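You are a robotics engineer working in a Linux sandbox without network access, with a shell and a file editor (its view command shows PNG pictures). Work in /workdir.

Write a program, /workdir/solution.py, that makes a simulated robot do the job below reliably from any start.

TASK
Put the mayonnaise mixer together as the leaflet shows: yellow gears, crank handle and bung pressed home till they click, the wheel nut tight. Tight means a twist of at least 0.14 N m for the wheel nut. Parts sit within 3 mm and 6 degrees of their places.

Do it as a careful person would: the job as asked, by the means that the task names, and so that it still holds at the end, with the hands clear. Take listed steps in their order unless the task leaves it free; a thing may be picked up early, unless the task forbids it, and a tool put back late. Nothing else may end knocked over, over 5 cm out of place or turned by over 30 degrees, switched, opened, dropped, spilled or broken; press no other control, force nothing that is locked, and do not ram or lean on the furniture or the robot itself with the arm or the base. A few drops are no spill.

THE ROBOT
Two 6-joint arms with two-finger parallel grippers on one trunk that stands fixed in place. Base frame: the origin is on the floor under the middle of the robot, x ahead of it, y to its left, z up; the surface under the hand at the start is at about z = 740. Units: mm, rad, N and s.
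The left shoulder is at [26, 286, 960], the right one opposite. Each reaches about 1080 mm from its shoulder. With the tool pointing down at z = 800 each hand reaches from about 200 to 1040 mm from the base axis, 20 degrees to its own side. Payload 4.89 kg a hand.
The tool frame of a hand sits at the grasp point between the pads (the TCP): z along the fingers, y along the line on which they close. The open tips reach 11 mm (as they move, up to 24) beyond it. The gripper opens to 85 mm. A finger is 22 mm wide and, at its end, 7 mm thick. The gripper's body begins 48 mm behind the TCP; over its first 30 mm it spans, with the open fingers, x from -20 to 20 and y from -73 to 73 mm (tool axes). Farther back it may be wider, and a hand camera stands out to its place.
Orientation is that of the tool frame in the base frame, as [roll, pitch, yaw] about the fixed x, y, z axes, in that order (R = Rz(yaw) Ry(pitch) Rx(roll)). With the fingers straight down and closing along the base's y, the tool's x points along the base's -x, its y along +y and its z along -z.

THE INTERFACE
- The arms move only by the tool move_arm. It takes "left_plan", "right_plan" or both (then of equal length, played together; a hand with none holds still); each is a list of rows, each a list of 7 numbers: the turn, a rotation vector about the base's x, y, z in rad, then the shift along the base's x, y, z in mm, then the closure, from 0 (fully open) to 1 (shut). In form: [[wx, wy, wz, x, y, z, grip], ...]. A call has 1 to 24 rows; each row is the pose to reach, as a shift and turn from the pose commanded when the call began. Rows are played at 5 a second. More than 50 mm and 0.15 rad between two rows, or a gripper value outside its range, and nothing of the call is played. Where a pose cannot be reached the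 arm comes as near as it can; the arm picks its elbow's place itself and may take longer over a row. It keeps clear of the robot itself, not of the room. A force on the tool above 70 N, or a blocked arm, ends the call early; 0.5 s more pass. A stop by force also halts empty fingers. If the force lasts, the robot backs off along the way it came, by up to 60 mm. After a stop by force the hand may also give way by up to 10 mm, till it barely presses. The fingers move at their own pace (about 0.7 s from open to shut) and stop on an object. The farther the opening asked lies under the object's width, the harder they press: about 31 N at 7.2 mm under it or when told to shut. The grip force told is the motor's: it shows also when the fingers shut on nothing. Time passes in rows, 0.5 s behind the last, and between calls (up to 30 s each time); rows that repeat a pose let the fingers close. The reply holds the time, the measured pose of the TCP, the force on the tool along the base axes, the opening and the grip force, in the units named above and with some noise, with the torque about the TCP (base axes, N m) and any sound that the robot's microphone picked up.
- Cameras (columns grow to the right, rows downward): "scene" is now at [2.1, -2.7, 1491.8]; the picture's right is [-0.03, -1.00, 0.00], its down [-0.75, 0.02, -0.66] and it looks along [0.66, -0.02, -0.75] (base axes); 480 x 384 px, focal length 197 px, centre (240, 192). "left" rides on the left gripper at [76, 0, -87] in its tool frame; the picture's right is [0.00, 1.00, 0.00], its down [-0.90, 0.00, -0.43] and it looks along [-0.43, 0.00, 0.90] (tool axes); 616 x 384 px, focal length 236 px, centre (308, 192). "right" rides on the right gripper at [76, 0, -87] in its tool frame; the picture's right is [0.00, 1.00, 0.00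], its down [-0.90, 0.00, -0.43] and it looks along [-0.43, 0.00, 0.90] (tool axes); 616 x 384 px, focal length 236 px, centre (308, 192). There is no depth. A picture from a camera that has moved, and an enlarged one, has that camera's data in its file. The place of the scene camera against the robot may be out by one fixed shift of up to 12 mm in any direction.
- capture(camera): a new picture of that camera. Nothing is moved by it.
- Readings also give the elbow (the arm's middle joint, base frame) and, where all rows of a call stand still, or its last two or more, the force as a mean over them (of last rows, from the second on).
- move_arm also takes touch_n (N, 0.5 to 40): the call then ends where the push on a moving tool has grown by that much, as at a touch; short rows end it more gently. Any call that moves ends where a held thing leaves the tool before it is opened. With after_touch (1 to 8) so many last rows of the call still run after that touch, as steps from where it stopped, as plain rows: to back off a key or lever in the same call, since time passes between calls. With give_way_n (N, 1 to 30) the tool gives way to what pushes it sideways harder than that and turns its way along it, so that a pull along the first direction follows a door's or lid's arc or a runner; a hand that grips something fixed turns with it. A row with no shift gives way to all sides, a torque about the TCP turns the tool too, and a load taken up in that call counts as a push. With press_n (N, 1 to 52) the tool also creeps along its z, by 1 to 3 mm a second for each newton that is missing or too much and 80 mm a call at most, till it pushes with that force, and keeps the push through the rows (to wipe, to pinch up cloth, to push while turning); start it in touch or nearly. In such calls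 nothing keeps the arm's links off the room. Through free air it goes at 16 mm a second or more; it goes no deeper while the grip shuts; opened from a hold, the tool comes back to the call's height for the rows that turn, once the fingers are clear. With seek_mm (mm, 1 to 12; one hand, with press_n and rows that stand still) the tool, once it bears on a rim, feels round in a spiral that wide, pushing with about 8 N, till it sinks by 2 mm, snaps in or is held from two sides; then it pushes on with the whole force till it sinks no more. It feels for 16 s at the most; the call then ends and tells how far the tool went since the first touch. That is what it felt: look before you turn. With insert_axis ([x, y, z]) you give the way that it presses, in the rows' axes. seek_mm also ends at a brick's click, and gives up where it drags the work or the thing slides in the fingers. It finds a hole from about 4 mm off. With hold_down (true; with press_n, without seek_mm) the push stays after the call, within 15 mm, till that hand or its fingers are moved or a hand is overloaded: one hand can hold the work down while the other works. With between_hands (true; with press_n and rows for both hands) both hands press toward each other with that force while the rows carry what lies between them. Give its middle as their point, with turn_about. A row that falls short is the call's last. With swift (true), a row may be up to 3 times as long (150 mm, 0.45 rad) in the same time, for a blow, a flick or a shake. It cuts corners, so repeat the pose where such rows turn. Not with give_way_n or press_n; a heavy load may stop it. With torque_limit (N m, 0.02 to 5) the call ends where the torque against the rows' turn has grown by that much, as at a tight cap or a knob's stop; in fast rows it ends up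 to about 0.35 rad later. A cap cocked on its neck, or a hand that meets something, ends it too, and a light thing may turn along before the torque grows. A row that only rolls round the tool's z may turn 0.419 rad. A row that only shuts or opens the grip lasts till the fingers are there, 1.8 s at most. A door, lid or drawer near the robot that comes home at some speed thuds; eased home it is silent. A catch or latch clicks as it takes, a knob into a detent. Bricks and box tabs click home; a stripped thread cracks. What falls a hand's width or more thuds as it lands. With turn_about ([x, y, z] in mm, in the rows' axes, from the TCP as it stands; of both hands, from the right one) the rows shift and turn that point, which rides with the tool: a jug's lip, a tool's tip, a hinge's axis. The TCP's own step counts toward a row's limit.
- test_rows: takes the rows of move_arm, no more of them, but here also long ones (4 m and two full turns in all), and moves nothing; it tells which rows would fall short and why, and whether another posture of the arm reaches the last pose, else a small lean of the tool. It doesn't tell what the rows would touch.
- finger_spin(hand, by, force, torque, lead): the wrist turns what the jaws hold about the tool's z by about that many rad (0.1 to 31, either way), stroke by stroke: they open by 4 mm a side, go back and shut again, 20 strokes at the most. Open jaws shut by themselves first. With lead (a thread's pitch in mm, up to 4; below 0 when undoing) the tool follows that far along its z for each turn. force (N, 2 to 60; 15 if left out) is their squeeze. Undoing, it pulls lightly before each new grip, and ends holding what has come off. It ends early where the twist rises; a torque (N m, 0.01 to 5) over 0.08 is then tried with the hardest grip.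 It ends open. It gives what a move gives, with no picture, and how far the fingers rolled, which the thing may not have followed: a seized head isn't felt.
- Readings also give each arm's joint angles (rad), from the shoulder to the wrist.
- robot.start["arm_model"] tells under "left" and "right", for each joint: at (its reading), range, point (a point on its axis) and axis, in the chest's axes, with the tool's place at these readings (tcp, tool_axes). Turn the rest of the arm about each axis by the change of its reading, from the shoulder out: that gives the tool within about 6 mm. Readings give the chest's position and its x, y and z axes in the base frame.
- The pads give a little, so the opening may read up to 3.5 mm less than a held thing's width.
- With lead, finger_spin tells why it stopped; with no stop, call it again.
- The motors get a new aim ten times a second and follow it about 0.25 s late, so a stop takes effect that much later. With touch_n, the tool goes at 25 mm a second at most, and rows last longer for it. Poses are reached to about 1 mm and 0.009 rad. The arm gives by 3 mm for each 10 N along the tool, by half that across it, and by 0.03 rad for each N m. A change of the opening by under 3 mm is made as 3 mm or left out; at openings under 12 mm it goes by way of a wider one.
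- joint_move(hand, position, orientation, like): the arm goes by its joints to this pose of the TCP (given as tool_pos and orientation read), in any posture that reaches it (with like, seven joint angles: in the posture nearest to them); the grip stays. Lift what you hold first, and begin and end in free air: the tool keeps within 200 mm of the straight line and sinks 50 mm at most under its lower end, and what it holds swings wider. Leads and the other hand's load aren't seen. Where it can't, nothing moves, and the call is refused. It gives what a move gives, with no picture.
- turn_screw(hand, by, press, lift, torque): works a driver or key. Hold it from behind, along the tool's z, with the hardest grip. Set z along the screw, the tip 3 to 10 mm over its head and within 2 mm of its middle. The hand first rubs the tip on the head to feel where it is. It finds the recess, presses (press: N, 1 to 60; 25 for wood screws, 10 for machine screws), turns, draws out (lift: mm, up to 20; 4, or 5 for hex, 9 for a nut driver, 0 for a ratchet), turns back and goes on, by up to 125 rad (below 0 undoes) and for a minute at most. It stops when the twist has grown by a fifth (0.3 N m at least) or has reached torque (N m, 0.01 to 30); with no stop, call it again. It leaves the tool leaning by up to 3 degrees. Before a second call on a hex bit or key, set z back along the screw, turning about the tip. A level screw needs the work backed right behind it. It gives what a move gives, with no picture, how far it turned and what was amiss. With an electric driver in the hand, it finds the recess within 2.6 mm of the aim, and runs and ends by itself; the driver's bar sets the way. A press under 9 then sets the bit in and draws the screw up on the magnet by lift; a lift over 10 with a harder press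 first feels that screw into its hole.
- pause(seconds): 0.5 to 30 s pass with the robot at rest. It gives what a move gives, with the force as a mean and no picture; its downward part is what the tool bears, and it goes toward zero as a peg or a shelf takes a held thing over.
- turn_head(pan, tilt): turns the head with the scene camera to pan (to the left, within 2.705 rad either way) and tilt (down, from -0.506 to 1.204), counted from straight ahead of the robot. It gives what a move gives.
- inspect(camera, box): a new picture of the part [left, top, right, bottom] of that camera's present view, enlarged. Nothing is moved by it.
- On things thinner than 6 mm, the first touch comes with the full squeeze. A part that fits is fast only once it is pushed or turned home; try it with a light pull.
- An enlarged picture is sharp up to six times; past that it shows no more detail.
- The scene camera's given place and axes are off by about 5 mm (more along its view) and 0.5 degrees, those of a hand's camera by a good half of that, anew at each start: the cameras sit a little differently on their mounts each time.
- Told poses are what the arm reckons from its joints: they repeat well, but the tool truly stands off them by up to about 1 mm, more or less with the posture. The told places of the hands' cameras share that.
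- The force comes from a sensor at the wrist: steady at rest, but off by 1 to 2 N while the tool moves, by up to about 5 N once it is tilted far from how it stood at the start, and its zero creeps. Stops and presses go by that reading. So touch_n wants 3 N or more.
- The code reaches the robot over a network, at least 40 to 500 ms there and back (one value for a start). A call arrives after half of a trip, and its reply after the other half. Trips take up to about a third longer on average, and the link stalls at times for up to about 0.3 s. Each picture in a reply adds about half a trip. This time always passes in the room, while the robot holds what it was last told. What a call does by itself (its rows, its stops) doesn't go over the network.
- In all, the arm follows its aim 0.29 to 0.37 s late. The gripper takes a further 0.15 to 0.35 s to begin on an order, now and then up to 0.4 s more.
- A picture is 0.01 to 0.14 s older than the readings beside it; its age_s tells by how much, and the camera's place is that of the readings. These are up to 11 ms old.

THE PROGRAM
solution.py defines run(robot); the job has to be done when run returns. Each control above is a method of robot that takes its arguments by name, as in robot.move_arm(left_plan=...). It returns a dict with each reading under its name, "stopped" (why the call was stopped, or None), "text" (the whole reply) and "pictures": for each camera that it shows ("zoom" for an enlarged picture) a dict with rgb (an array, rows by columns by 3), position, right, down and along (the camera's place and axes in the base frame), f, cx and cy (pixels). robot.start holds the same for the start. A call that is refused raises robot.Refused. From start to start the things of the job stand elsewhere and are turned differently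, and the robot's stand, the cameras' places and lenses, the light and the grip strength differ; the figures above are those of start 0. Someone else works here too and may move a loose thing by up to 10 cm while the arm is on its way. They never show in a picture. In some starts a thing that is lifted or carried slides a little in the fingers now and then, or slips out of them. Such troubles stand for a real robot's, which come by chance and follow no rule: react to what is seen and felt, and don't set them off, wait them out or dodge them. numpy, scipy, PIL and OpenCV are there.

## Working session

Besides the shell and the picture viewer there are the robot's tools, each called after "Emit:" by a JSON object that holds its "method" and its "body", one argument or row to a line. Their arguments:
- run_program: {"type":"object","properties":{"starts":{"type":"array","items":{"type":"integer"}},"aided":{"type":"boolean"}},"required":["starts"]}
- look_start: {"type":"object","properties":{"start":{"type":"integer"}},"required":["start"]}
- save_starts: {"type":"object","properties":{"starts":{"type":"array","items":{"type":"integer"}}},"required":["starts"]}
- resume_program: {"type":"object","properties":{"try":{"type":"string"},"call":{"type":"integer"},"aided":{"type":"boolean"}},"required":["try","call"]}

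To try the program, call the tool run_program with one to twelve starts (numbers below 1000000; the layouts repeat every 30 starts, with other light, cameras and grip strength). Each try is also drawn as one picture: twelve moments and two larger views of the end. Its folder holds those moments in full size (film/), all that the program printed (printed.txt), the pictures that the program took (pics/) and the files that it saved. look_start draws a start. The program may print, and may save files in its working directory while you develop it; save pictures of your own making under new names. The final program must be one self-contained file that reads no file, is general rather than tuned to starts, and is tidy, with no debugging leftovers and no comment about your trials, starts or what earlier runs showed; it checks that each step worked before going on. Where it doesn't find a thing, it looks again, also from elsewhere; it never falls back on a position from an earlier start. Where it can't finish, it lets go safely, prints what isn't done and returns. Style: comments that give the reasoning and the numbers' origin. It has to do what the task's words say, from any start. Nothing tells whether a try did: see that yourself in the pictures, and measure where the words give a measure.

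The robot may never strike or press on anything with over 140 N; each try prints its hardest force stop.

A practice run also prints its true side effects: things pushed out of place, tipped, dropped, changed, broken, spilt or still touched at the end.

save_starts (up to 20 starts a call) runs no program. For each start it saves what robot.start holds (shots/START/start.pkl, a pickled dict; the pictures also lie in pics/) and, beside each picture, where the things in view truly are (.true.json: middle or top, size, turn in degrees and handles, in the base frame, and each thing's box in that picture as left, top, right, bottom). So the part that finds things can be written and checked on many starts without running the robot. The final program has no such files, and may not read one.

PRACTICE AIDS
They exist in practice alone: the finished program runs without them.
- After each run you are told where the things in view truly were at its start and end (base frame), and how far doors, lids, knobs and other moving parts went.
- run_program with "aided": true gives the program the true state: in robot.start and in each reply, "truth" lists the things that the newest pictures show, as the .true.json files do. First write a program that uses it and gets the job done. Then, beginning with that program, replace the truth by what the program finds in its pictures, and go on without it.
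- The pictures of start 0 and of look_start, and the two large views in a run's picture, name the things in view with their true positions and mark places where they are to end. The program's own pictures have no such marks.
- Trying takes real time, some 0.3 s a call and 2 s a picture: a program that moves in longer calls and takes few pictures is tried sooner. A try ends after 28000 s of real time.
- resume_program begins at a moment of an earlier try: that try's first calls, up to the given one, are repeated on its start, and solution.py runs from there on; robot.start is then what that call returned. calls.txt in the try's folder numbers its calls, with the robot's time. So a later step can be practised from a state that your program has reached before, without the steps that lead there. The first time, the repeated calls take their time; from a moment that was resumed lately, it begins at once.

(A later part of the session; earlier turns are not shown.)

```bash
cd /workdir && cat src/a_head.py src/b_solids.py src/c_parts.py
```

```text
"""Puts the mayonnaise mixer together in the order of its leaflet.

The left hand sets the two beaters and the lid, the right hand all the rest. Every part
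is found by laying a solid model of it on the edges in the hand cameras' pictures. The
fits have about 1 mm of play, so each hand first calibrates its camera, looks once more
just before it grips, and measures how the part sits in its fingers before it sets it in.
A part is let go only when the depth reached shows that it is home.

Units: mm, rad, N. A pose is a 4 x 4 matrix; a part's origin is the middle of its foot.
"""
import itertools
from dataclasses import dataclass

import cv2
import numpy as np
from scipy.optimize import least_squares
from scipy.spatial.transform import Rotation

UP = np.array([0.0, 0.0, 1.0])


# ------------------------------------------------------------------ poses

def pose_of(position=(0, 0, 0), yaw=0.0, axes=None):
    pose = np.eye(4)
    pose[:3, :3] = turn([0, 0, yaw]) if axes is None else axes
    pose[:3, 3] = position
    return pose


def turn(vector):
    return Rotation.from_rotvec(vector).as_matrix()


def turn_between(start, end):
    return Rotation.from_matrix(end[:3, :3] @ start[:3, :3].T).as_rotvec()


def apply(pose, points):
    return np.asarray(points, float) @ pose[:3, :3].T + pose[:3, 3]


def inverse(pose):
    return np.linalg.inv(pose)


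def shifted(pose, shift):
    return pose_of(pose[:3, 3] + shift, axes=pose[:3, :3])


def moves_in(frame, steps):
    """Steps (three shifts, three turns) along and about the frame's axes, as moves in the base frame."""
    steps = np.asarray(steps, float)
    moves = np.tile(np.eye(4), steps.shape[:-1] + (1, 1))
    moves[..., :3, :3], moves[..., :3, 3] = turn(steps[..., 3:]), steps[..., :3]
    return frame @ moves @ inverse(frame)


def yaw_of(pose):
    return float(np.arctan2(pose[1, 0], pose[0, 0]))


def tilt_of(pose):
    return float(np.arccos(np.clip(pose[2, 2], -1, 1)))


def wrap(angle, period=2 * np.pi):
    return (angle + period / 2) % period - period / 2


def unit(vectors):
    return vectors / np.maximum(np.linalg.norm(vectors, axis=-1, keepdims=True), 1e-9)


def apart(a, b):
    """Level distance between two poses."""
    return float(np.linalg.norm(a[:2, 3] - b[:2, 3]))


# ------------------------------------------------------------------ solids
# A solid tells which points lie inside it (for what hides what) and gives its edges as
# an eye sees them: rows of point and direction, one for every `gap` mm.

SKIN = 0.3  # solids count as this much smaller, so that they don't hide their own edges


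def line(start, end, gap):
    start, end = np.asarray(start, float), np.asarray(end, float)
    count = max(1, round(np.linalg.norm(end - start) / gap))
    share = (np.arange(count)[:, None] + 0.5) / count
    return np.hstack([start + share * (end - start), np.tile(unit(end - start), (count, 1))])


def ring(x, y, radius, z, gap):
    angle = np.linspace(0, 2 * np.pi, max(12, round(2 * np.pi * radius / gap)), endpoint=False)
    cos, sin = np.cos(angle), np.sin(angle)
    return np.column_stack([x + radius * cos, y + radius * sin, 0 * cos + z, -sin, cos, 0 * cos])


class Lathe:
    """A turned solid. Outline and bore are (radius, height) corners from foot to top."""

    def __init__(self, outline, at=(0, 0), bore=()):
        self.outline, self.at, self.bore = np.array(outline, float), at, np.array(bore, float)
        self.rings = [*outline, *bore[-1:]]

    def inside(self, points):
        radius, z = np.hypot(points[..., 0] - self.at[0], points[..., 1] - self.at[1]), points[..., 2]
        radii, heights = self.outline.T
        solid = (z > heights[0] + SKIN) & (z < heights[-1] - SKIN) & (radius < np.interp(z, heights, radii) - SKIN)
        if len(self.bore):
            solid &= radius > np.interp(z, self.bore[:, 1], self.bore[:, 0]) + SKIN
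        return solid

    def edges(self, eye, gap):
        found = [ring(*self.at, radius, z, gap) for radius, z in self.rings]
        offset = eye[:2] - self.at
        for (r0, z0), (r1, z1) in zip(self.outline, self.outline[1:]):
            if z1 - z0 < 3:
                continue
            # A cone's flanks lie where the line of sight touches it.
            reach = (r0 + (r1 - r0) / (z1 - z0) * (eye[2] - z0)) / max(np.hypot(*offset), 1e-6)
            for side in (-1, 1) if abs(reach) < 0.95 else ():
                angle = np.arctan2(offset[1], offset[0]) + side * np.arccos(reach)
                way = np.array([np.cos(angle), np.sin(angle)])
                found.append(line([*(self.at + r0 * way), z0], [*(self.at + r1 * way), z1], gap))
        return found


class Block:
    """A box. Its edges are those of its top: the sides, up to the rounded corners, and the holes."""

    def __init__(self, low, high, corner=1.0, holes=()):
        self.low, self.high = np.array(low, float), np.array(high, float)
        self.corner, self.holes = corner, holes

    def inside(self, points):
        return np.all((points > self.low + SKIN) & (points < self.high - SKIN), axis=-1)

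    def distance(self, points):
        return np.linalg.norm(points - np.clip(points, self.low, self.high), axis=-1)

    def edges(self, eye, gap):
        (x0, y0, _), (x1, y1, z), cut = self.low, self.high, self.corner
        return ([line([x0 + cut, y, z], [x1 - cut, y, z], 2 * gap) for y in (y0, y1)]
                + [line([x, y0 + cut, z], [x, y1 - cut, z], 2 * gap) for x in (x0, x1)]
                + [ring(x, y, radius, z, gap) for x, y, radius in self.holes])


class Glass(Block):
    """A box that hides nothing."""

    def inside(self, points):
        return np.zeros(points.shape[:-1], bool)


class Teeth:
    """Gear teeth, one of them along x; flank gives (radius, half width) from root to tip."""

    def __init__(self, count, flank, top):
        self.pitch, self.flank, self.top = 2 * np.pi / count, np.array(flank, float), top
        outline = [(r, -w) for r, w in flank] + [(r, w) for r, w in flank[::-1]]
        tooth = np.vstack([line([*a, top], [*b, top], 1.6) for a, b in zip(outline, outline[1:])])
        turns = [turn([0, 0, k * self.pitch]).T for k in range(count)]
        self.samples = np.vstack([np.hstack([tooth[:, :3] @ t, tooth[:, 3:] @ t]) for t in turns])

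    def inside(self, points):
        radius, z = np.hypot(points[..., 0], points[..., 1]), points[..., 2]
        across = radius * np.abs(wrap(np.arctan2(points[..., 1], points[..., 0]), self.pitch))
        return (z > 0) & (z < self.top - SKIN) & (across < np.interp(radius, *self.flank.T, right=0) - SKIN)

    def edges(self, eye, gap):
        return [self.samples]


class Wires:
    """Four wire hoops round a shaft; path gives a hoop's middle line as (radius, height)."""

    def __init__(self, path, radius):
        self.radius = radius
        self.hoops = [np.array([[r * c, r * s, z] for r, z in path]) for c, s in ((1, 0), (0, 1), (-1, 0), (0, -1))]

    def inside(self, points):
        return np.zeros(points.shape[:-1], bool)

    def edges(self, eye, gap):
        found = []
        for hoop in self.hoops:
            for start, end in zip(hoop, hoop[1:]):
                along = unit(end - start)
                across = self.radius * unit(np.cross(along, eye - start))
                found += [line(start + 2 * along + side, end - 2 * along + side, gap) for side in (across, -across)]
        return found


def hidden(points, eye, bodies):
    """Which of the points one of the bodies, each given as (solids, pose), hides from the eye."""
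    steps = np.cumsum(np.linspace(0.5, 2.5, 90))  # to 135 mm; finest where a thing hides its own edges
    ways, blocked = unit(eye - points), np.zeros(len(points), bool)
    for solids, pose in (body for body in bodies if body[0]):
        starts, local_ways = apply(inverse(pose), points[~blocked]), ways[~blocked] @ pose[:3, :3]
        rays = (starts[:, None] + local_ways[:, None] * steps[:, None]).astype(np.float32)
        blocked[~blocked] = np.any([solid.inside(rays).any(axis=1) for solid in solids], axis=0)
    return blocked


# ------------------------------------------------------------------ the kit
# The sizes are measured in close-up pictures, to about 0.2 mm; the places are the leaflet's.

TABLE = 740.0
TRAY = TABLE + 4
SOCKETS = (-34.0, 8.0)  # along the jar; the lid has its shaft holes over them
POST, PIN = 59.0, 22.6  # the wheel's post on the lid, the handle's pin on the wheel
BUNG_HOLE, DRIPPER_HOLE = (-55.0, -28.0), (-55.0, 28.0)
GEAR_PITCH, WHEEL_PITCH = 2 * np.pi / 14, 2 * np.pi / 20


@dataclass(eq=False)
class Kind:
    """One sort of part."""
    name: str
    solids: list
    paint: dict             # colour: points at the part that show it
    least: float            # its edges agree at least this well where it is there, and half as well where not
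    sure: float             # a find from afar with this merit is no look-alike
    size: tuple             # its radius and height
    grip: tuple = ()        # where the fingertips go
    width: float = 0.0      # between the pads there
    skew: float = np.pi     # how far the pads may stand askew of the part's x axis
    period: float = 0.0     # the turn that brings it back onto itself; 0 if it is round
    likeness: float = 0.0   # the turn after which it looks nearly the same
    holder: tuple = ()      # what it stands in, in the tray
    floor: float = TRAY     # the height of its foot there
    entry: float = 0.0      # how far above its seat it first meets its mate
    snug: float = 0.0       # how far above its seat its click fit may begin to bind; 0 if it has none

    @property
    def large(self):
        """Whether it is one of the box-like things, which show well enough without enlarging."""
        return self.likeness >= np.pi


def spots(xs, ys, zs):
    return np.array(list(itertools.product(xs, ys, zs)), float)


def round_about(radius, z, count=12):
    return np.array([(radius * np.cos(a), radius * np.sin(a), z) for a in np.arange(count) * 2 * np.pi / count])


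JAR = Kind(
    "jar",
    [Glass((-80, -55, 0), (80, 55, 7), corner=6), Glass((-72, -47.3, 0), (72, 47.3, 93), corner=10)]
    + [Lathe([(8.9, 16), (8.9, 36)], at=(x, 0), bore=[(4.5, 33), (6.6, 36)]) for x in SOCKETS],
    {"cool": spots((-55, -13, 30, 55), (-25, 25), [12]), "dark": spots(SOCKETS, (-5, 5), [30])},
    least=0.45, sure=0.85, size=(85, 93), period=2 * np.pi, likeness=np.pi, floor=TABLE)
BEATER = Kind(
    "beater",
    [Lathe([(2.5, 0), (3.9, 2), (3.9, 85.7), (2.9, 86.5), (2.9, 101), (1.9, 103)]),
     Wires([(4, 24.5), (16.8, 29.2), (16.8, 53.7), (4, 64)], 0.95)],
    {"busy": np.vstack([round_about(16.8, z, 4) for z in (30, 42, 53)] + [[(0, 0, 101)]]), "bare": round_about(40, 20)},
    least=0.3, sure=0.53, size=(19, 103), grip=(0, 0, 68), width=8, period=np.pi / 2, likeness=np.pi / 2,
    holder=[Lathe([(8.5, 0), (8.5, 17.5)])], entry=20)
LID = Kind(
    "lid",
    [Block((-76, -51, 8), (76, 51, 14),
           holes=[(x, 0, 4.5) for x in SOCKETS] + [(*BUNG_HOLE, 6.1), (*DRIPPER_HOLE, 5.2)]),
     Block((-22, -49.3, 14), (18, -40.3, 34), corner=2),
     Lathe([(9, 14), (9, 16), (4.8, 16), (4.8, 35.3), (3, 37.5), (3, 45.7), (2.2, 47)], at=(POST, 0))],
    {"pale": spots((-68, -15, 30, 68), (-42, -15, 15, 42), [14])},
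    least=0.55, sure=0.85, size=(80, 47), grip=(-2, -44.8, 16.5), width=8, skew=0, period=2 * np.pi, likeness=np.pi,
    entry=25)
GEAR = Kind(
    "yellow gear",
    [Lathe([(17.3, 0), (17.3, 7.8), (10, 7.8), (10, 20.4), (9, 22)]),
     Teeth(14, [(17.4, 1.9), (21, 1.7), (23, 0.7)], 7.8)],
    {"yellow": spots((-10, 0, 10), (-10, 0, 10), [8])},
    least=0.4, sure=0.65, size=(23, 22), grip=(0, 0, 10), width=20, period=GEAR_PITCH, likeness=GEAR_PITCH,
    entry=16, snug=3)
WHEEL = Kind(
    "crank wheel",
    [Lathe([(26.3, 0), (26.3, 7.8), (10.9, 7.8), (10.9, 20)], bore=[(5.4, 0), (5.4, 20)]),
     Teeth(20, [(26.4, 1.85), (30, 1.65), (32, 0.7)], 7.8),
     Lathe([(4.3, 8), (4.3, 11.4), (2.75, 11.4), (2.75, 21), (2, 22)], at=(PIN, 0))],
    {"red": spots((-15, 0, 15), (-15, 15), [8])},
    least=0.4, sure=0.6, size=(32, 22), grip=(0, 0, 10), width=22, skew=0.4, period=2 * np.pi, likeness=WHEEL_PITCH,
    entry=31)
NUT = Kind(
    "wheel nut",
    [Lathe([(11.6, 0), (11.6, 13.6), (10.7, 15)])],
    {"busy": round_about(11.3, 13), "bare": np.vstack([round_about(23, 7), round_about(4, 15, 4)])},
    least=0.31, sure=0.52, size=(12, 15), grip=(0, 0, 6), width=23, entry=2.5)
HANDLE = Kind(
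    "crank handle",
    [Lathe([(7.9, 0), (7.8, 12.3), (8.75, 27.8), (6, 33)])],
    {"dark": spots((-3, 3), (-3, 3), (6, 18, 30))},
    least=0.55, sure=0.88, size=(9, 33), grip=(0, 0, 16), width=17.5, entry=10, snug=3)
BUNG = Kind(
    "bung",
    [Lathe([(3.5, 0), (5.9, 2.2), (5.9, 10.2), (9, 10.2), (9, 26.5), (8, 28)])],
    {"blue": spots((-4, 4), (-4, 4), (20, 27))},
    least=0.5, sure=0.75, size=(11, 28), grip=(0, 0, 15), width=18,
    holder=[Lathe([(11, 0), (11, 10)])], entry=10, snug=11)
DRIPPER = Kind(
    "dripper",
    [Lathe([(3, 0), (4.8, 1.4), (4.8, 12), (9, 12), (9, 28), (22, 44.4), (22, 62)],
           bore=[(3, 28), (19, 44), (19, 62)])],
    {"green": spots((-12, 0, 12), (-12, 0, 12), [56])},
    least=0.55, sure=0.75, size=(22, 62), grip=(0, 0, 45), width=44, holder=[Lathe([(10, 0), (10, 12)])], entry=12)
NEEDLE = Kind(
    "needle",
    [Lathe([(1, 0), (2.1, 1.8), (2.1, 19.8), (5.1, 19.8), (5.1, 22.8), (2.1, 22.8), (2.1, 61.3), (7, 61.3),
            (7, 74.4), (6, 76)])],
    {"dark": spots((-2, 2), (-2, 2), [3]), "grey": spots((-3, 3), (-3, 3), [72])},
    least=0.45, sure=0.81, size=(7, 76), grip=(0, 0, 60), width=14,
    holder=[Lathe([(7.1, -2), (7.1, 19.6)])], floor=TRAY + 2, entry=20)
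GEAR_TRAY = Kind(  # it counts only for its rim, which the fingers keep clear of
    "tray",
    [Glass((-118, -163, 0), (118, 163, 26), corner=20)],
    {"grey": spots((-105, 105), (-50, 0, 50), [4])},
    least=0.4, sure=0.6, size=(0, 26), period=np.pi, likeness=np.pi, floor=TABLE)


def fingertip(opening):
    """How far the tips reach beyond the TCP: they swing on an arc, from 24 mm when shut to 11 when open."""
    return 24 - 76 + np.sqrt(76 ** 2 - (opening / 2) ** 2)


def gripper(opening):
    """The gripper in the tool frame: on either side a finger, its link and half of the body."""
    tip, half = fingertip(opening), opening / 2 - 0.7  # the pads sink into what they hold
    solids = []
    for x, near, far, top, end in ((11.3, 0, 8.2, tip - 38, tip), (9, 7, 16.7, tip - 38, tip - 3),
                                   (20, 0, 75, -120, tip - 36)):
        solids += [Block((-x, half + near, top), (x, half + far, end)),
                   Block((-x, -half - far, top), (x, -half - near, end))]
    return solids


WRIST = Block((-45, -45, -200), (105, 45, -62))  # room for the wrist and the camera, in the tool frame
```

```bash
cd /workdir && cat src/d_vision.py src/e_hand.py
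```

```text
# ------------------------------------------------------------------ pictures

class View:
    """A hand camera's picture, with the place of that camera and of its gripper."""

    def __init__(self, picture, mount, tool, opening):
        self.rgb = np.asarray(picture["rgb"], np.float32)
        self.f, self.centre = picture["f"], np.array([picture["cx"], picture["cy"]]) - 0.5
        axes = np.column_stack([picture[key] for key in ("right", "down", "along")])
        self.told = pose_of(picture["position"], axes=Rotation.from_matrix(axes).as_matrix())
        self.camera = self.told @ mount
        self.gripper, self.tips = (gripper(opening), tool), apply(tool, [0, 0, fingertip(opening)])
        self.smooth = cv2.GaussianBlur(self.rgb, (0, 0), 0.8)
        self.fields, self.colours = {}, {}
        self.blind = np.zeros(self.rgb.shape[:2], np.uint8)
        for block in self.gripper[0]:
            corners = spots(*zip(np.maximum(block.low - 2, [-99, -99, -60]), block.high + 2))
            cv2.fillConvexPoly(self.blind, cv2.convexHull(self.project(apply(tool, corners)).astype(np.int32)), 1)

    @property
    def eye(self):
        return self.camera[:3, 3]

    def project(self, points):
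        local = (points - self.eye) @ self.camera[:3, :3]
        return self.centre + self.f * local[..., :2] / np.maximum(local[..., 2:], 1.0)

    def shows(self, points):
        """Whether the points lie within the picture and, if they are below the fingertips, not behind the gripper."""
        pixels = self.project(points)
        within = np.all((pixels > 3) & (pixels < np.array(self.blind.shape[::-1]) - 4), axis=-1)
        return within & ((self.read(self.blind, pixels) == 0) | (points[..., 2] > self.tips[2] - 30))

    def scale(self, point):
        """Pixels for each mm at that point."""
        return self.f / max((point - self.eye) @ self.camera[:3, 2], 1.0)

    def read(self, image, pixels):
        column = np.clip(np.rint(pixels[..., 0]).astype(int), 0, image.shape[1] - 1)
        row = np.clip(np.rint(pixels[..., 1]).astype(int), 0, image.shape[0] - 1)
        return image[row, column]

    def coloured(self, colour, points):
        """The share of the points (last axis but one) that show this colour.

        Ratios of the channels don't change with the light's strength; the bounds lie midway
        between the parts and the wood or the grey trays, with room for a colour cast of 0.1.
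        """
        if not self.colours:
            red, green, blue = np.moveaxis(np.log(self.smooth + 4), 2, 0)
            red, blue = red - green, blue - green
            light = self.smooth.mean(axis=2)
            light /= cv2.blur(light, (101, 101)) + 1
            grey = (np.abs(red) < 0.16) & (np.abs(blue) < 0.35)
            blur = 1.2 * self.scale(points.reshape(-1, 3)[0])
            busy = cv2.GaussianBlur(np.abs(self.edge_field(0)) ** 2, (0, 0), blur)
            self.colours = {"busy": busy > 0.12, "bare": (busy < 0.12) & grey,
                            "yellow": (blue < -0.7) & (red > 0) & (red < 0.55), "red": red > 0.6,
                            "blue": blue - red > 0.28, "green": (red < -0.27) & (blue < -0.25),
                            "cool": red < 0.08, "grey": grey, "pale": grey & (light > 0.85),
                            "dark": (light < 0.75) & (np.abs(red) < 0.25) & (np.abs(blue) < 0.3)}
        return (self.read(self.colours[colour], self.project(points)) & self.shows(points)).mean(axis=-1)

    def edge_field(self, slack):
        """At each pixel the edge's doubled angle as a complex number, of size 1 for a clear edge.

        Contrast counts against the brightness nearby, so that shade and sun weigh alike, and
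        grain of any direction averages out. Edges are widened by `slack` pixels.
        """
        slack = round(2 * slack) / 2 if slack >= 0.75 else 0
        if 0 not in self.fields:
            image = cv2.GaussianBlur(self.rgb, (0, 0), 1.1)
            level = cv2.GaussianBlur(self.rgb.mean(axis=2), (0, 0), 3)[..., None] + 25
            slope = (cv2.Sobel(image, cv2.CV_32F, 1, 0) + 1j * cv2.Sobel(image, cv2.CV_32F, 0, 1)) / (8 * level)
            field = (slope ** 2).mean(axis=2)
            self.fields[0] = field / (np.abs(field) + 0.016 ** 2)  # 1.6 % a pixel is twice the grain
        if slack not in self.fields:
            real, imaginary = (cv2.GaussianBlur(np.ascontiguousarray(part), (0, 0), slack)
                               for part in (self.fields[0].real, self.fields[0].imag))
            field = (real + 1j * imaginary) * np.hypot(1, slack / 1.8)
            self.fields[slack] = field / np.maximum(np.abs(field), 1)
        return self.fields[slack]

    def edges_of(self, bodies, others=(), gap=1.2):
        """Those edges of the bodies that this picture should show: points and directions, in the base frame."""
        points, along = edges_from(self.eye, bodies, gap)
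        keep = self.shows(points)
        keep[keep] = ~hidden(points[keep], self.eye, [self.gripper, *bodies, *others])
        return points[keep], along[keep]

    def normals(self, points, along):
        way = unit(self.project(points + 0.1 * along) - self.project(points))
        return way[..., ::-1] * [1, -1]

    def agreement(self, points, along, slack):
        """How well edges of the picture lie on these (1: all do); leading axes hold rival poses."""
        normal = self.normals(points, along)
        wanted = (normal[..., 0] - 1j * normal[..., 1]) ** 2
        found = self.read(self.edge_field(slack), self.project(points))
        return ((found * wanted).real * self.shows(points)).mean(axis=-1)

    def misfits(self, points, along, reach):
        """For each point: the offset in pixels to the best edge within reach, that edge's weight,
        and the pixels that the point goes toward it for each mm along the base axes."""
        pixels, normal = self.project(points), self.normals(points, along)
        offsets = np.arange(-np.ceil(reach) - 1.5, np.ceil(reach) + 1.6, 0.5)
        profile = 0
        for aside in (-1.5, 0, 1.5):
            places = (pixels + aside * normal[:, ::-1] * [1, -1])[:, None] + offsets[:, None] * normal[:, None]
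            profile = profile + cv2.remap(self.smooth, places.astype(np.float32), None, cv2.INTER_CUBIC,
                                          borderMode=cv2.BORDER_REPLICATE) / 3
        slope = np.sqrt(((profile[:, 2:] - profile[:, :-2]) ** 2).mean(axis=2))
        slope /= profile.mean(axis=(1, 2))[:, None] + 25
        before, peak, after, offsets = slope[:, :-2], slope[:, 1:-1], slope[:, 2:], offsets[2:-2]
        strength = np.where((peak >= before) & (peak > after), peak ** 2 / (peak ** 2 + 0.03 ** 2), 0)
        best = np.arange(len(points)), (strength * np.exp(-(offsets / reach) ** 2)).argmax(axis=1)
        bend = np.minimum(before[best] - 2 * peak[best] + after[best], -1e-9)
        offset = offsets[best[1]] + 0.25 * np.clip((before[best] - after[best]) / bend, -1, 1)
        gain = np.stack([((self.project(points + step) - self.project(points - step)) * normal).sum(axis=1)
                         for step in 0.5 * np.eye(3)], axis=1)
        return offset, strength[best] / (1 + (offset / (0.4 * reach)) ** 2), gain


def edges_from(eye, bodies, gap):
    """The bodies' edges as points and directions, about `gap` apart as the eye sees them."""
    points, along = [], []
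    for solids, pose in bodies:
        local = np.vstack([edge for solid in solids for edge in solid.edges(apply(inverse(pose), eye), gap)])
        points.append(apply(pose, local[:, :3]))
        along.append(local[:, 3:] @ pose[:3, :3].T)
    points, along = np.vstack(points), np.vstack(along)
    seen_length = np.cumsum(np.linalg.norm(np.cross(along, unit(eye - points)), axis=1))
    keep = np.diff(np.floor(seen_length), prepend=-1) > 0
    return points[keep], along[keep]


def carried(moves, points, along):
    """Edges after a move, or after each of many."""
    turns = np.swapaxes(moves[..., :3, :3], -1, -2)
    return points @ turns + moves[..., None, :3, 3], along @ turns


def moved(move, bodies):
    return [(solids, move @ pose) for solids, pose in bodies]


def thinned(points, along, count):
    keep = np.unique(np.linspace(0, len(points) - 1, count).astype(int))
    return points[keep], along[keep]


# ------------------------------------------------------------------ finding things

FEWEST_EDGES = 25  # with fewer edge points in sight a thing counts as not seen


def scan(view, points, along, frame, leeway):
    """The best step on ever finer grids, along those axes where the edges may be off by over 1 mm."""
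    points, along = thinned(points, along, 300)
    squares = (apply(inverse(frame), points) ** 2).mean(axis=0)
    lever = np.concatenate([np.ones(3), np.sqrt(squares.sum() - squares)])
    step, span = np.zeros(6), leeway * lever
    while (span > 1).any():
        wide = span > 1
        pitch = max(0.6, (np.prod(2 * span[wide]) / 2500) ** (1 / wide.sum()))
        counts = (span / pitch).astype(int) * wide
        trials = step + np.array(list(itertools.product(*(range(-n, n + 1) for n in counts)))) * pitch / lever
        slack = 0.55 * pitch * view.scale(points.mean(axis=0))
        scores = np.concatenate([view.agreement(*carried(moves_in(frame, trials[k:k + 100]), points, along), slack)
                                 for k in range(0, len(trials), 100)])  # in batches, to spare memory
        step = trials[np.argmax(scores - 0.01 * ((trials / leeway) ** 2).sum(axis=1))]
        span = np.minimum(span, pitch if counts.any() else 0)
    return step


def locate(views, bodies, frame, leeway, others=()):
    """The move that lays the bodies on their edges in the views, and how well they agree in the last view.

    The leeway tells how far they may be off, along and about the frame's axes (two standard deviations).
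    """
    leeway = np.maximum(leeway, 1e-5)
    points, along = views[-1].edges_of(bodies, others)
    if len(points) < FEWEST_EDGES:
        return np.eye(4), 0.0
    step = scan(views[-1], points, along, frame, leeway)
    move = moves_in(frame, step)
    sights = [(view, *carried(inverse(move), *view.edges_of(moved(move, bodies), others))) for view in views]
    if len(sights[-1][1]) < FEWEST_EDGES:
        return np.eye(4), 0.0
    for reach in (1.3, 1.0, 0.7, 0.7, 0.7):
        stiffness, pull = np.diag(4 / leeway ** 2), -4 * step / leeway ** 2
        for view, points, along in (sight for sight in sights if len(sight[1])):
            points, along = carried(move, points, along)
            scale = view.scale(points.mean(axis=0))
            offset, weight, gain = view.misfits(points, along, max(2.0, reach * scale))
            # An edge is good to 0.2 mm and 0.4 pixels, and ten neighbouring points err alike.
            weight = weight / (10 * ((0.2 * scale) ** 2 + 0.4 ** 2))
            pivot = (move @ frame)[:3, 3]
            levers = np.hstack([gain @ frame[:3, :3], np.cross(points - pivot, gain) @ frame[:3, :3]])
            stiffness += levers.T @ (levers * weight[:, None])
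            pull += levers.T @ (weight * offset)
        step = step + np.linalg.solve(stiffness, pull)
        move = moves_in(frame, step)
    view, points, along = sights[-1]
    points, along = carried(move, points, along)
    return move, float(view.agreement(points, along, 0.25 * view.scale(points.mean(axis=0))))


def paintwork(view, kind, poses):
    """How far the picture has the kind's colours where it would have them at each of these poses."""
    return np.min([view.coloured(colour, carried(poses, points, points)[0])
                    for colour, points in kind.paint.items()], axis=0)


def truest_turn(view, kind, pose, others=()):
    """Of the turns at which the thing looks nearly the same, the one that the view speaks for.

    Each edge point speaks for a turn or against it, so that one which merely puts its telling
    feature out of sight gains nothing. Where the view doesn't tell, the pose stays as it is.
    """
    rivals = [pose @ pose_of(yaw=yaw) for yaw in np.arange(0, kind.period - 0.01, kind.likeness)]
    edges = [view.edges_of([(kind.solids, rival)], others) for rival in rivals]
    counts = np.array([len(points) for points, _ in edges])
    if counts.min() < FEWEST_EDGES:
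        return pose
    evidence = (np.array([view.agreement(*edge, 1) for edge in edges]) - 0.3) * counts / counts.max()
    evidence += [0.2 * paintwork(view, kind, rival) for rival in rivals]
    evidence[0] += 0.04  # the wheel's pin, the least such feature, counts 0.08; chance up to 0.03
    EVIDENCE[:] = [evidence]  #D
    return rivals[evidence.argmax()]


def standing(view, kind, guess, reach, others=()):
    """The pose of a thing that stands upright within reach of the guess, and how well its edges agree."""
    pose, score, solids = guess, 0.0, [*kind.solids, *kind.holder]
    for spin in (0.25 if kind.large else kind.likeness / 2, kind.likeness / 20):
        move, score = locate([view], [(solids, pose)], pose, (reach, reach, 0, 0, 0, spin), others)
        pose, reach = move @ pose, 1.0
        if score and kind.period > kind.likeness:
            pose = truest_turn(view, kind, pose, others)
    return pose, score


def search(view, kind, centre, span, taken=(), others=()):
    """Where things of this kind may stand within span of the centre: (merit, pose), the likeliest first.

    The merit is the edges' agreement and up to 0.3 more for the colours.
    Places with the wrong colours drop out at once, and so do those taken, given as (middle, radius).
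    """
    solids = [*kind.solids, *kind.holder]
    pitch, spin = (4.0, 0.09) if kind.large else (2.0, 3.6 / kind.size[0])
    yaws = np.arange(0, kind.period if kind.large else max(kind.likeness, 0.01), spin)
    tile = 64  # over this width the outline that the eye sees hardly changes
    inner = spots(*[np.arange(0, tile, pitch) - tile / 2] * 2, [0])
    steps = np.arange(-np.ceil(span / tile - 0.5), np.ceil(span / tile - 0.5) + 1) * tile
    rough = []
    for middle in spots(centre[0] + steps, centre[1] + steps, [kind.floor]):
        places = middle + inner
        for place, radius in taken:
            places = places[np.linalg.norm(places[:, :2] - place, axis=1) > radius]
        for yaw in yaws if view.shows(places).any() else ():
            poses = np.tile(pose_of(yaw=yaw), (len(places), 1, 1))
            poses[:, :3, 3] = places
            paint = paintwork(view, kind, poses)
            if paint.max() > 0.5:
                poses, paint = poses[paint > 0.5], paint[paint > 0.5]
                eye = apply(inverse(pose_of(middle, yaw)), view.eye)
                points, along = thinned(*edges_from(eye, [(solids, np.eye(4))], 2.0), 150)
                seen = ~hidden(points, eye, [(solids, np.eye(4))])
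                merit = 0.3 * paint + view.agreement(*carried(poses, points[seen], along[seen]),
                                                     0.55 * pitch * view.scale(middle))
                rough.append((merit.max(), poses[merit.argmax()]))
    found = []
    for _, guess in distinct(rough)[:4]:
        pose, score = standing(view, kind, guess, pitch + 2, others)
        points = edges_from(view.eye, [(solids, pose)], 4.0)[0]
        in_sight = np.mean(view.shows(points) & ~hidden(points, view.eye, others))
        found.append((score * np.sqrt(in_sight) + 0.3 * paintwork(view, kind, pose), pose))
    return distinct(found)


def distinct(finds):
    """Of finds (merit, pose) the best at each place, in order of merit."""
    kept = []
    for merit, pose in sorted(finds, key=lambda find: -find[0]):
        if all(apart(pose, other) > 15 for _, other in kept):
            kept.append((merit, pose))
    return kept


def true_mount(views, bodies, frame, others=()):
    """How the camera truly sits against its told place, from views of something that stood still.

    A wrong mount puts the thing elsewhere in each view; the right one makes them all agree.
    Gives the mount, the move of the bodies and the largest misfit of a view, in mm.
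    """
    def take(values):  # the mount counts in units of the errors that the task states: 3 mm and 0.3 degrees
        mount = moves_in(np.eye(4), values[:6] * [3, 3, 3, 0.005, 0.005, 0.005])
        for view in views:
            view.camera = view.told @ mount
        return mount, moves_in(frame, [values[6], values[7], 0, 0, 0, values[8] / 60])

    def misfits(values):
        move = take(values)[1]
        return [((view.project(apply(move, points)) - pixels) * normal).sum(axis=1)
                for view, points, pixels, normal in marks]

    values = np.zeros(9)
    for leeways in ([(16, 16, 0, 0, 0, 0.05), (2, 2, 9, 0, 0, 0.01)], [(1, 1, 1, 0, 0, 0.01)]):
        marks = []
        for view in views:
            move = take(values)[1]
            for leeway in leeways:
                move = locate([view], moved(move, bodies), move @ frame, leeway, others)[0] @ move
            points, along = view.edges_of(moved(move, bodies), others)
            if len(points) < FEWEST_EDGES:
                return np.eye(4), np.eye(4), np.inf
            offset, weight, _ = view.misfits(points, along, 2.5)
            normal = view.normals(points, along)
            marks.append((view, apply(inverse(move), points), view.project(points) + normal * offset[:, None],
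                          normal * np.sqrt(weight)[:, None] / view.scale(frame[:3, 3])))
        values = least_squares(lambda trial: np.concatenate([*misfits(trial), 2 * trial[:6]]), values).x
    return *take(values), max(float(np.sqrt(np.mean(misfit ** 2))) for misfit in misfits(values))


# ------------------------------------------------------------------ the hands

DOWN = pose_of(axes=np.diag([-1.0, 1.0, -1.0]))
WIDE = 85.0
MOST_HEADING = 2.3  # the wrist turns 3.05 rad either way, and the arm's own swing takes up to 0.7 of that


class Trouble(Exception):
    """The job can't go on."""


class Slipped(Exception):
    """What a hand held has left its fingers."""


def pointing_down(position, heading=0.0):
    """A tool pose; at heading 0 the fingers close along y and the camera is on the robot's side."""
    return pose_of(position, heading) @ DOWN


def heading_of(tool):
    return yaw_of(tool @ DOWN)


class Hand:
    """One arm with its gripper and camera."""

    def __init__(self, robot, side):
        self.robot, self.side = robot, side
        self.mount = np.eye(4)  # the camera's true place against its told one
        self.clicked = False
        self.load = None  # the thing in its fingers
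        self.take(robot.start)
        self.closure = float(np.clip(1 - self.opening / WIDE, 0, 1))
        self.lens = View(robot.start["pictures"][side], self.mount, self.pose, self.opening)
        self.lens_place = inverse(self.pose) @ self.lens.told

    def take(self, reply):
        self.pose = pose_of(reply[self.side + "_tool_pos"],
                            axes=Rotation.from_euler("xyz", reply[self.side + "_orientation"]).as_matrix())
        self.opening, self.stopped = reply[self.side + "_width"], reply["stopped"]
        self.clicked |= "snap" in reply["text"]
        self.reply = reply  #D
        if (self.stopped and "force on the tool changed" not in self.stopped) or "heard" in reply["text"]: log("    !", self.side, (self.stopped or "")[:170], [x for x in reply["text"].split("\n") if "heard" in x], self.pose[:3, 3], self.opening, "t", reply["time_s"])  #D
        if self.load:
            self.load.pose = self.pose @ self.load.held
            if self.opening < self.load.kind.width - 5:  # the pads give 3.5 mm at most
                self.load = None
                raise Slipped("a part slipped out of the fingers")

    def play(self, steps, **options):
        """Plays steps (turn, shift); tells whether they ran to their end."""
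        rows = [[*map(float, step), self.closure] for step in steps]
        self.take(self.robot.move_arm(**{self.side + "_plan": rows}, **options))
        return not self.stopped

    def shift(self, way, twist=(0, 0, 0), pace=40.0, **options):
        """Goes this far, at `pace` mm a row, and comes to rest; tells whether it got there."""
        whole = np.concatenate([twist, way])
        count = int(max(1, np.ceil(np.linalg.norm(way) / pace), np.ceil(np.linalg.norm(twist) / 0.13)))
        for done in range(0, count, 23):
            steps = [whole * (k + 1) / count for k in range(min(23, count - done))]
            if not self.play(steps + steps[-1:], **options):
                return False
        return True

    def move(self, goal, **options):
        return self.shift(goal[:3, 3] - self.pose[:3, 3], turn_between(self.pose, goal), **options)

    def rise(self, way):
        """Straight up: gently out of whatever it is in, then briskly."""
        self.shift(min(way, 25) * UP, pace=8)
        if way > 25:
            self.shift((way - 25) * UP)

    def travel(self, goal, height):
        """Up to that height at least, across, and over the goal; the wrist turns by way of heading 0."""
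        if self.pose[2, 3] < height - 3:
            self.shift((height - self.pose[2, 3]) * UP)
        legs = [shifted(goal, max(0.0, height - goal[2, 3]) * UP)]
        start, end = heading_of(self.pose), heading_of(goal)
        if abs(end - start) > 2.5:
            legs.insert(0, pointing_down((self.pose[:3, 3] + legs[0][:3, 3]) / 2, (start + end) / 2))
        for leg in legs:
            if not self.move(leg) and not self.move(leg, pace=20, touch_n=10):
                raise Trouble(f"the {self.side} arm was stopped on its way: {self.stopped}")

    def steer(self, point, goal, heights):
        """Brings a point of the tool frame down to these heights over the goal in turn; tells whether it met nothing.

        The joints have about 0.5 mm of slack. Mending the miss only while going down keeps that
        slack on one side, and mending it in part keeps the tool from swinging to and fro.
        """
        for height in heights:
            miss = goal + height * UP - apply(self.pose, point)
            if np.hypot(*miss[:2]) < 1.5:
                miss[:2] *= 0.7
            if not self.shift(miss, pace=5, touch_n=6):
                return False
        return True

    def feel_down(self, way):
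        """Down till it touches, by this much at most. The first 6 mm, where a rim may be met, are the
        slowest, since a stop takes a quarter of a second."""
        if self.shift(-6 * UP, pace=1.5, touch_n=4) and way > 6:
            self.shift((6 - way) * UP, pace=3, touch_n=4)

    def open(self, opening):
        self.closure = float(np.clip(1 - opening / WIDE, 0, 1))
        self.load = None
        self.play([np.zeros(6)])

    def press(self, force):
        """Pushes along the fingers for about two seconds."""
        self.play([np.zeros(6)] * 12, press_n=force)

    def spin(self, angle, torque):
        """Turns what is between the fingers along a thread of 1 mm; gives how far they rolled."""
        self.load = None
        reply = self.robot.finger_spin(hand=self.side, by=angle, force=20, torque=torque, lead=float(np.sign(angle)))
        self.take(reply)
        log("  spin", self.pose[:3, 3], round(heading_of(self.pose), 2), reply["fingers rolled"], self.opening, reply[self.side + "_wrist_torque"])  #D
        return abs(reply["fingers rolled"])

    def look(self, point=None, size=0.0):
        """The camera's view, or an enlarged one that is `size` mm high at the point."""
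        if point is None:
            reply = self.robot.capture(camera=self.side)
        else:
            self.lens.camera = self.pose @ self.lens_place @ self.mount
            whole = np.array(self.lens.blind.shape[::-1])
            half = whole / 2 * np.clip(size * self.lens.scale(point) / whole[1], 1 / 6, 1)
            middle = np.clip(self.lens.project(point), half, whole - half)
            box = [round(float(edge)) for edge in (*(middle - half), *(middle + half))]
            reply = self.robot.inspect(camera=self.side, box=box)
        self.clicked |= "snap" in reply["text"]
        view = View(reply["pictures"][self.side if point is None else "zoom"], self.mount, self.pose, self.opening)
        keep_view(view, reply["pictures"][self.side if point is None else "zoom"], self)  #D
        if "heard" in reply["text"]: log("    ! look", reply["text"][-80:])  #D
        return view

    def look_at_grip(self, kind):
        below = fingertip(kind.width) + kind.grip[2] - kind.size[1] / 2
        return self.look(apply(self.pose, [0, 0, below]), 55 + max(kind.size[0], 0.45 * kind.size[1]))

    @property
    def pads(self):
        """The frame between the ends of the pads, where a part can pivot."""
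        return self.pose @ pose_of([0, 0, fingertip(self.opening) - 8])
```

```bash
cd /workdir && sed -n 1,300p src/f_job.py
```

```text
# ------------------------------------------------------------------ the job

LOOKOUT = 1120.0  # from this height a hand's camera sees a whole tray
LEAFLET = 850.0   # beyond this x the leaflet may stand, so no doubtful find there is followed up
SEEN = 0.3        # edges agree to 0.4 ... 0.9 with a thing that is there, and to 0.25 at most by chance
# Where a part is tried again when it meets a rim: mm along the tool's x and y, and a turn for gear teeth.
# One camera judges x worst, since a shift along its line of sight hardly shows.
RETRIES = ((0, 0, 0), (0, 0, 0), (1.2, 0, 0), (-1.2, 0, 0), (0, 1.1, 0.07), (0, -1.1, -0.07), (2.3, 0, 0), (-2.3, 0, 0),
           (1.2, 1.2, -0.07), (-1.2, -1.2, 0.07), (1.2, -1.2, 0.14), (-1.2, 1.2, -0.14))
THREAD = 5.9  # mm, and as many turns, from where the nut rests on its post to where it is tight
TIGHT = 0.2   # N m: safely over the 0.14 asked, and too little to turn the jar on its pad


@dataclass(eq=False)
class Thing:
    kind: Kind
    pose: np.ndarray
    seated: bool = False
    held: np.ndarray = None  # its pose in the tool frame while it is gripped
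    home: np.ndarray = None  # where it stood before

    @property
    def body(self):
        return self.kind.solids, self.pose

    @property
    def middle(self):
        return apply(self.pose, [0, 0, self.kind.size[1] / 2])

    def height_over(self, place):
        return self.pose[2, 3] - place[2, 3]


@dataclass
class Seat:
    """A part's place on its mate."""
    mate: Thing
    offset: tuple
    meshes: Thing = None  # the gear whose teeth it has to fit


def grasp_of(kind, pose, skew):
    """The tool's pose for gripping a part that stands so."""
    return pose @ pointing_down(np.add(kind.grip, fingertip(kind.width) * UP), skew)


def ruled_out(failures):
    """Of the places where a close look has shown no such thing, those where it has done so twice."""
    return [pose for pose in failures if sum(apart(pose, other) < 8 for other in failures) > 1]


def turns_of(kind):
    """The turns that leave a part as good as unturned."""
    return [pose_of(yaw=yaw) for yaw in np.arange(0, 2 * np.pi - 0.01, kind.period or np.pi / 36)]


class Job:
    def __init__(self, robot):
        self.left, self.right = Hand(robot, "left"), Hand(robot, "right")
        self.things = []
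        self.jar = self.lid = None  # the lid counts here once it is on
        self.steps = ["first beater", "second beater", "lid", "first gear", "second gear", "crank wheel",
                      "wheel nut", "crank handle", "bung", "dripper", "needle"]

    def assemble(self):
        left, right = self.left, self.right
        self.park(right)
        lid = self.find(left, LID, self.survey(left, (670, 340), enlarged=False))
        self.calibrate(left, lid)
        views = self.survey(left, lid.pose[:2, 3] - (90, 0))
        beaters = [self.find(left, BEATER, views) for _ in SOCKETS]
        self.find_jar(left)
        for beater, x in zip(beaters, SOCKETS):
            self.build_in(left, beater, Seat(self.jar, (x, 0, 16)))
        self.build_in(left, lid, Seat(self.jar, (0, 0, 86)))
        self.lid = lid
        self.park(left)

        self.calibrate(right, lid)
        views = self.survey(right, (660, -290))
        # The plain parts come last, when the places of the coloured ones are ruled out.
        first, second, wheel, dripper, bung, needle, handle, nut = (
            self.find(right, kind, views) for kind in (GEAR, GEAR, WHEEL, DRIPPER, BUNG, NEEDLE, HANDLE, NUT))
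        self.things += [Thing(GEAR_TRAY, pose) for _, pose in self.finds(GEAR_TRAY, views)[:1]]
        self.build_in(right, first, Seat(beaters[0], (0, 0, 87)))
        self.build_in(right, second, Seat(beaters[1], (0, 0, 87), meshes=first))
        self.build_in(right, wheel, Seat(lid, (POST, 0, 16), meshes=second))
        self.build_in(right, nut, Seat(lid, (POST, 0, 37.7 + THREAD)))
        self.build_in(right, handle, Seat(wheel, (PIN, 0, 12)))
        self.build_in(right, bung, Seat(lid, (*BUNG_HOLE, 4)))
        self.build_in(right, dripper, Seat(lid, (*DRIPPER_HOLE, 2)))
        self.build_in(right, needle, Seat(dripper, (0, 0, 8)))
        self.park(right)

    def build_in(self, hand, thing, seat):
        log(self.steps[0].upper())  #D
        for _ in range(4):
            try:
                self.pick(hand, thing, seat)
                self.set_in(hand, thing, seat)
            except Slipped:  # it is looked for where it fell, which may be its seat
                log("  SLIPPED", thing.pose[:3, 3])  #D
                place = self.seat_pose(thing.kind, seat)
                fallen = pose_of([*thing.pose[:2, 3], thing.kind.floor], yaw_of(thing.pose))
                thing.pose = place if apart(fallen, place) < 10 else fallen
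                continue
            if self.finish(hand, thing):
                thing.seated = True
                self.steps.pop(0)
                return
        raise Trouble(f"the {thing.kind.name} would not stay in its place")

    def withdraw(self):
        """Puts back what a hand still holds, and takes both hands out of the way."""
        for hand in (self.left, self.right):
            thing = hand.load
            if thing:
                self.travel(hand, thing.home @ inverse(thing.held))
                hand.steer(thing.held[:3, 3], thing.home[:3, 3], (35, 25))
                hand.feel_down(thing.height_over(thing.home) + 4)
                hand.open(thing.kind.width + 10)
            self.park(hand)

    # -------------------------------------------------------------- keeping clear

    def bodies(self, but=()):
        return [thing.body for thing in self.things if thing not in but]

    def clear_height(self, hand):
        """The TCP's height at which the fingers and their load pass over everything."""
        tops = [thing.pose[2, 3] + thing.kind.size[1] for thing in self.things if thing is not hand.load]
        hanging = hand.load.held[2, 3] if hand.load else fingertip(hand.opening)
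        return max(tops + [TRAY + BEATER.size[1]]) + 35 + hanging

    def rise_clear(self, hand):
        if self.clear_height(hand) > hand.pose[2, 3] + 3:
            hand.rise(self.clear_height(hand) - hand.pose[2, 3])

    def travel(self, hand, goal):
        hand.travel(goal, self.clear_height(hand))

    def park(self, hand):
        self.travel(hand, pointing_down([520, 400 if hand is self.left else -400, LOOKOUT]))

    def awkwardness(self, thing, tools, opening):
        """For each of the tool's poses at the thing: how near other things come, and how far the wrist is turned."""
        points = edges_from(tools[0][:3, 3] + 900 * UP, self.bodies(but=[thing]), 2.5)[0]
        costs = []
        for tool in tools:
            local = apply(inverse(tool), points)
            room = min(block.distance(local).min() for block in [*gripper(opening), WRIST])
            heading = abs(heading_of(tool))
            costs.append(max(0.0, 7 - room) ** 2 + 2 * heading ** 2 + 1000 * (heading > MOST_HEADING))
        return np.array(costs)

    # -------------------------------------------------------------- looking for things

    def survey(self, hand, centre, enlarged=True):
        """Views of the table round the centre, as (view, middle, span): a whole one, then six enlarged."""
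        centre = np.clip(centre, (520, -480), (700, 480))
        self.travel(hand, pointing_down([centre[0] - 60, centre[1], LOOKOUT]))
        hand.open(WIDE)
        middles = [centre + shift for shift in itertools.product((-130, 0, 130), (-100, 100))] if enlarged else []
        return [(hand.look(), centre, 220)] + [(hand.look(np.array([*m, TRAY + 25]), 170), m, 130) for m in middles]

    def finds(self, kind, views, but=None, wrong=()):
        """The likely places of this kind in the views, other than those that are taken or known to be wrong."""
        taken = [(thing.pose[:2, 3], 0.7 * (thing.kind.size[0] + kind.size[0])) for thing in self.things
                 if thing is not but and GEAR_TRAY not in (kind, thing.kind)]
        taken += [(pose[:2, 3], 8) for pose in wrong]
        found = [find for view, middle, span in (views[:1] if kind.large else views[1:])
                 for find in search(view, kind, middle, span, taken, self.bodies(but=[but]))]
        log("  finds", kind.name, [(round(m, 2), p[:2, 3].round()) for m, p in distinct(found)[:3]])  #D
        return [(merit, pose) for merit, pose in distinct(found)
                if merit > (kind.least + 0.12 if pose[0, 3] < LEAFLET else kind.sure)]

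    def seek(self, hand, kind, views, but=None, wrong=()):
        """The best place of this kind in the views and, while that is doubtful, in new ones from round about."""
        centre, found = views[0][1], self.finds(kind, views, but, wrong)
        for shift in ((70, -60), (-70, 60), (0, 180), (0, -180)):
            if found and found[0][0] > kind.sure:
                break
            views = self.survey(hand, centre + shift, enlarged=not kind.large)
            found = distinct(found + self.finds(kind, views, but, wrong))
        if not found:
            raise Trouble(f"the {kind.name} is nowhere to be seen standing")
        return found[0][1]

    def find(self, hand, kind, views):
        self.things.append(Thing(kind, self.seek(hand, kind, views)))
        return self.things[-1]

    def find_again(self, hand, thing, wrong=()):
        views = self.survey(hand, thing.pose[:2, 3], enlarged=not thing.kind.large)
        thing.pose = self.seek(hand, thing.kind, views, thing, wrong)

    def confirm(self, hand, thing, tool):
        """Looks at the thing from this pose of the tool; tells whether it stands about where it was thought to."""
        self.travel(hand, tool)
        hand.move(tool)
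        view = hand.look(thing.middle, 60 + 1.4 * max(thing.kind.size))
        pose, score = standing(view, thing.kind, thing.pose, 10, self.bodies(but=[thing]))
        log("  confirm", thing.kind.name, round(score, 2), (pose - thing.pose)[:3, 3], round(np.degrees(yaw_of(pose)), 1), np.sort(EVIDENCE[0])[-2:] if thing.kind.period > 2 and EVIDENCE else "")  #D
        if score >= thing.kind.least:
            thing.pose = pose
        return score >= thing.kind.least

    def find_jar(self, hand):
        jar = self.jar = self.find(hand, JAR, self.survey(hand, (660, 0), enlarged=False))
        jar.seated, wrong = True, []
        for heading in (0, -0.8, 0.8, 0):
            if self.confirm(hand, jar, pointing_down([*jar.pose[:2, 3], 980], heading) @ pose_of([-50, 0, 0])):
                return
            wrong.append(jar.pose)
            self.find_again(hand, jar, ruled_out(wrong))
        raise Trouble("the jar can't be made out")

    def calibrate(self, hand, lid):
        """Finds how the hand's camera truly sits, from five views of the lid with the wrist turned to and fro."""
        for _ in range(3):
            hand.open(WIDE)
            views = []
            for heading, height in ((1.57, 120), (1.57, 210), (0, 160), (-1.57, 210), (-1.57, 120)):
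                self.travel(hand, pointing_down(lid.middle + height * UP, heading) @ pose_of([-25, 0, 0]))
                views.append(hand.look(lid.middle, 170))
            mount, move, misfit = true_mount(views, [lid.body], lid.pose, self.bodies(but=[lid]))
            log("calib", hand.side, mount[:3, 3], 1000 * turn_between(np.eye(4), mount), (move @ lid.pose - lid.pose)[:2, 3], round(misfit, 2))  #D
            if misfit < 0.5:  # views of a lid that stood still agree to 0.2 or 0.3 mm
                hand.mount = mount
                self.carry_along(lid, move)
                return
            if lid.seated:
                self.find_mixer(hand)
            else:
                self.find_again(hand, lid)
        raise Trouble(f"the {hand.side} camera's views of the lid don't agree")

    def carry_along(self, thing, move):
        """Takes note that the thing has moved, and with it all that is built together with it."""
        for other in self.things:
            if other is thing or (thing.seated and other.seated):
                other.pose = move @ other.pose

    def fit_mixer(self, view, reach, shift=(0, 0, 0)):
        """The mixer's move, within reach of the shift, that agrees best with the view, and how well it does.

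        Once the lid is on, the jar is left out: little of it shows, and it is the lid's holes that count.
        """
        shown = [thing for thing in self.things if thing.seated and not (self.lid and thing is self.jar)]
        start = pose_of(shift)
        move, score = locate([view], moved(start, [thing.body for thing in shown]), start @ (self.lid or self.jar).pose,
                             (reach, reach, 0, 0, 0, reach / 70), self.bodies(but=shown))
        log("  mixer", round(score, 2), (move @ start @ (self.lid or self.jar).pose - (self.lid or self.jar).pose)[:2, 3], round(np.degrees(yaw_of(move)), 2))  #D
        return move @ start, score

    def find_mixer(self, hand):
        """Looks for the mixer from higher up and from either side, as far as someone may have moved it."""
        finds, middle = [], (self.lid or self.jar).middle
        for aside in (0, 130, -130):
            self.travel(hand, pointing_down([middle[0], middle[1] + aside, 1060]))
            view = hand.look(middle, 330)
            finds += [self.fit_mixer(view, 25, shift) for shift in spots(*[(-80, -40, 0, 40, 80)] * 2, [0])]
        move, score = max(finds, key=lambda find: find[1])
        if score < SEEN:
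            raise Trouble("the mixer is nowhere to be seen")
        self.carry_along(self.jar, move)

    # -------------------------------------------------------------- picking up

    def best_skew(self, thing, seat, barred):
        """The gripper's turn against the part that has most room, both where it stands and where it goes."""
        kind = thing.kind
        skews = np.arange(-36, 36) * np.pi / 36
        skews = skews[np.abs(wrap(skews, np.pi)) <= kind.skew + 1e-6]
        grasps = [grasp_of(kind, thing.pose, skew) for skew in skews]
        costs = self.awkwardness(thing, grasps, kind.width + 18)
        for heading in barred:
            costs += [30 * max(0.0, 1 - abs(wrap(heading_of(grasp) - heading))) for grasp in grasps]
        if kind.period > 1:  # with a finer period the part goes in at whatever heading is best there
            place = self.seat_pose(kind, seat)
            costs += np.min([self.awkwardness(thing, [grasp_of(kind, place @ again, skew) for skew in skews],
                                              kind.width + 10) for again in turns_of(kind)], axis=0)
        return skews[costs.argmin()]

    def pick(self, hand, thing, seat):
        """Grips the part and lifts it. Where a try fails, the next is made from another side."""
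        kind, failures = thing.kind, []
        for _ in range(10):
            self.rise_clear(hand)
            hand.open(kind.width + 18)
            barred = [heading for pose, heading in failures if apart(pose, thing.pose) < 6]
            skew = self.best_skew(thing, seat, barred)
            grasp = grasp_of(kind, thing.pose, skew)
            if not self.confirm(hand, thing, shifted(grasp, 90 * UP)):
                failures.append((thing.pose, heading_of(grasp)))
                self.find_again(hand, thing, ruled_out([pose for pose, _ in failures]))
                continue
            skew = self.best_skew(thing, seat, barred)
```

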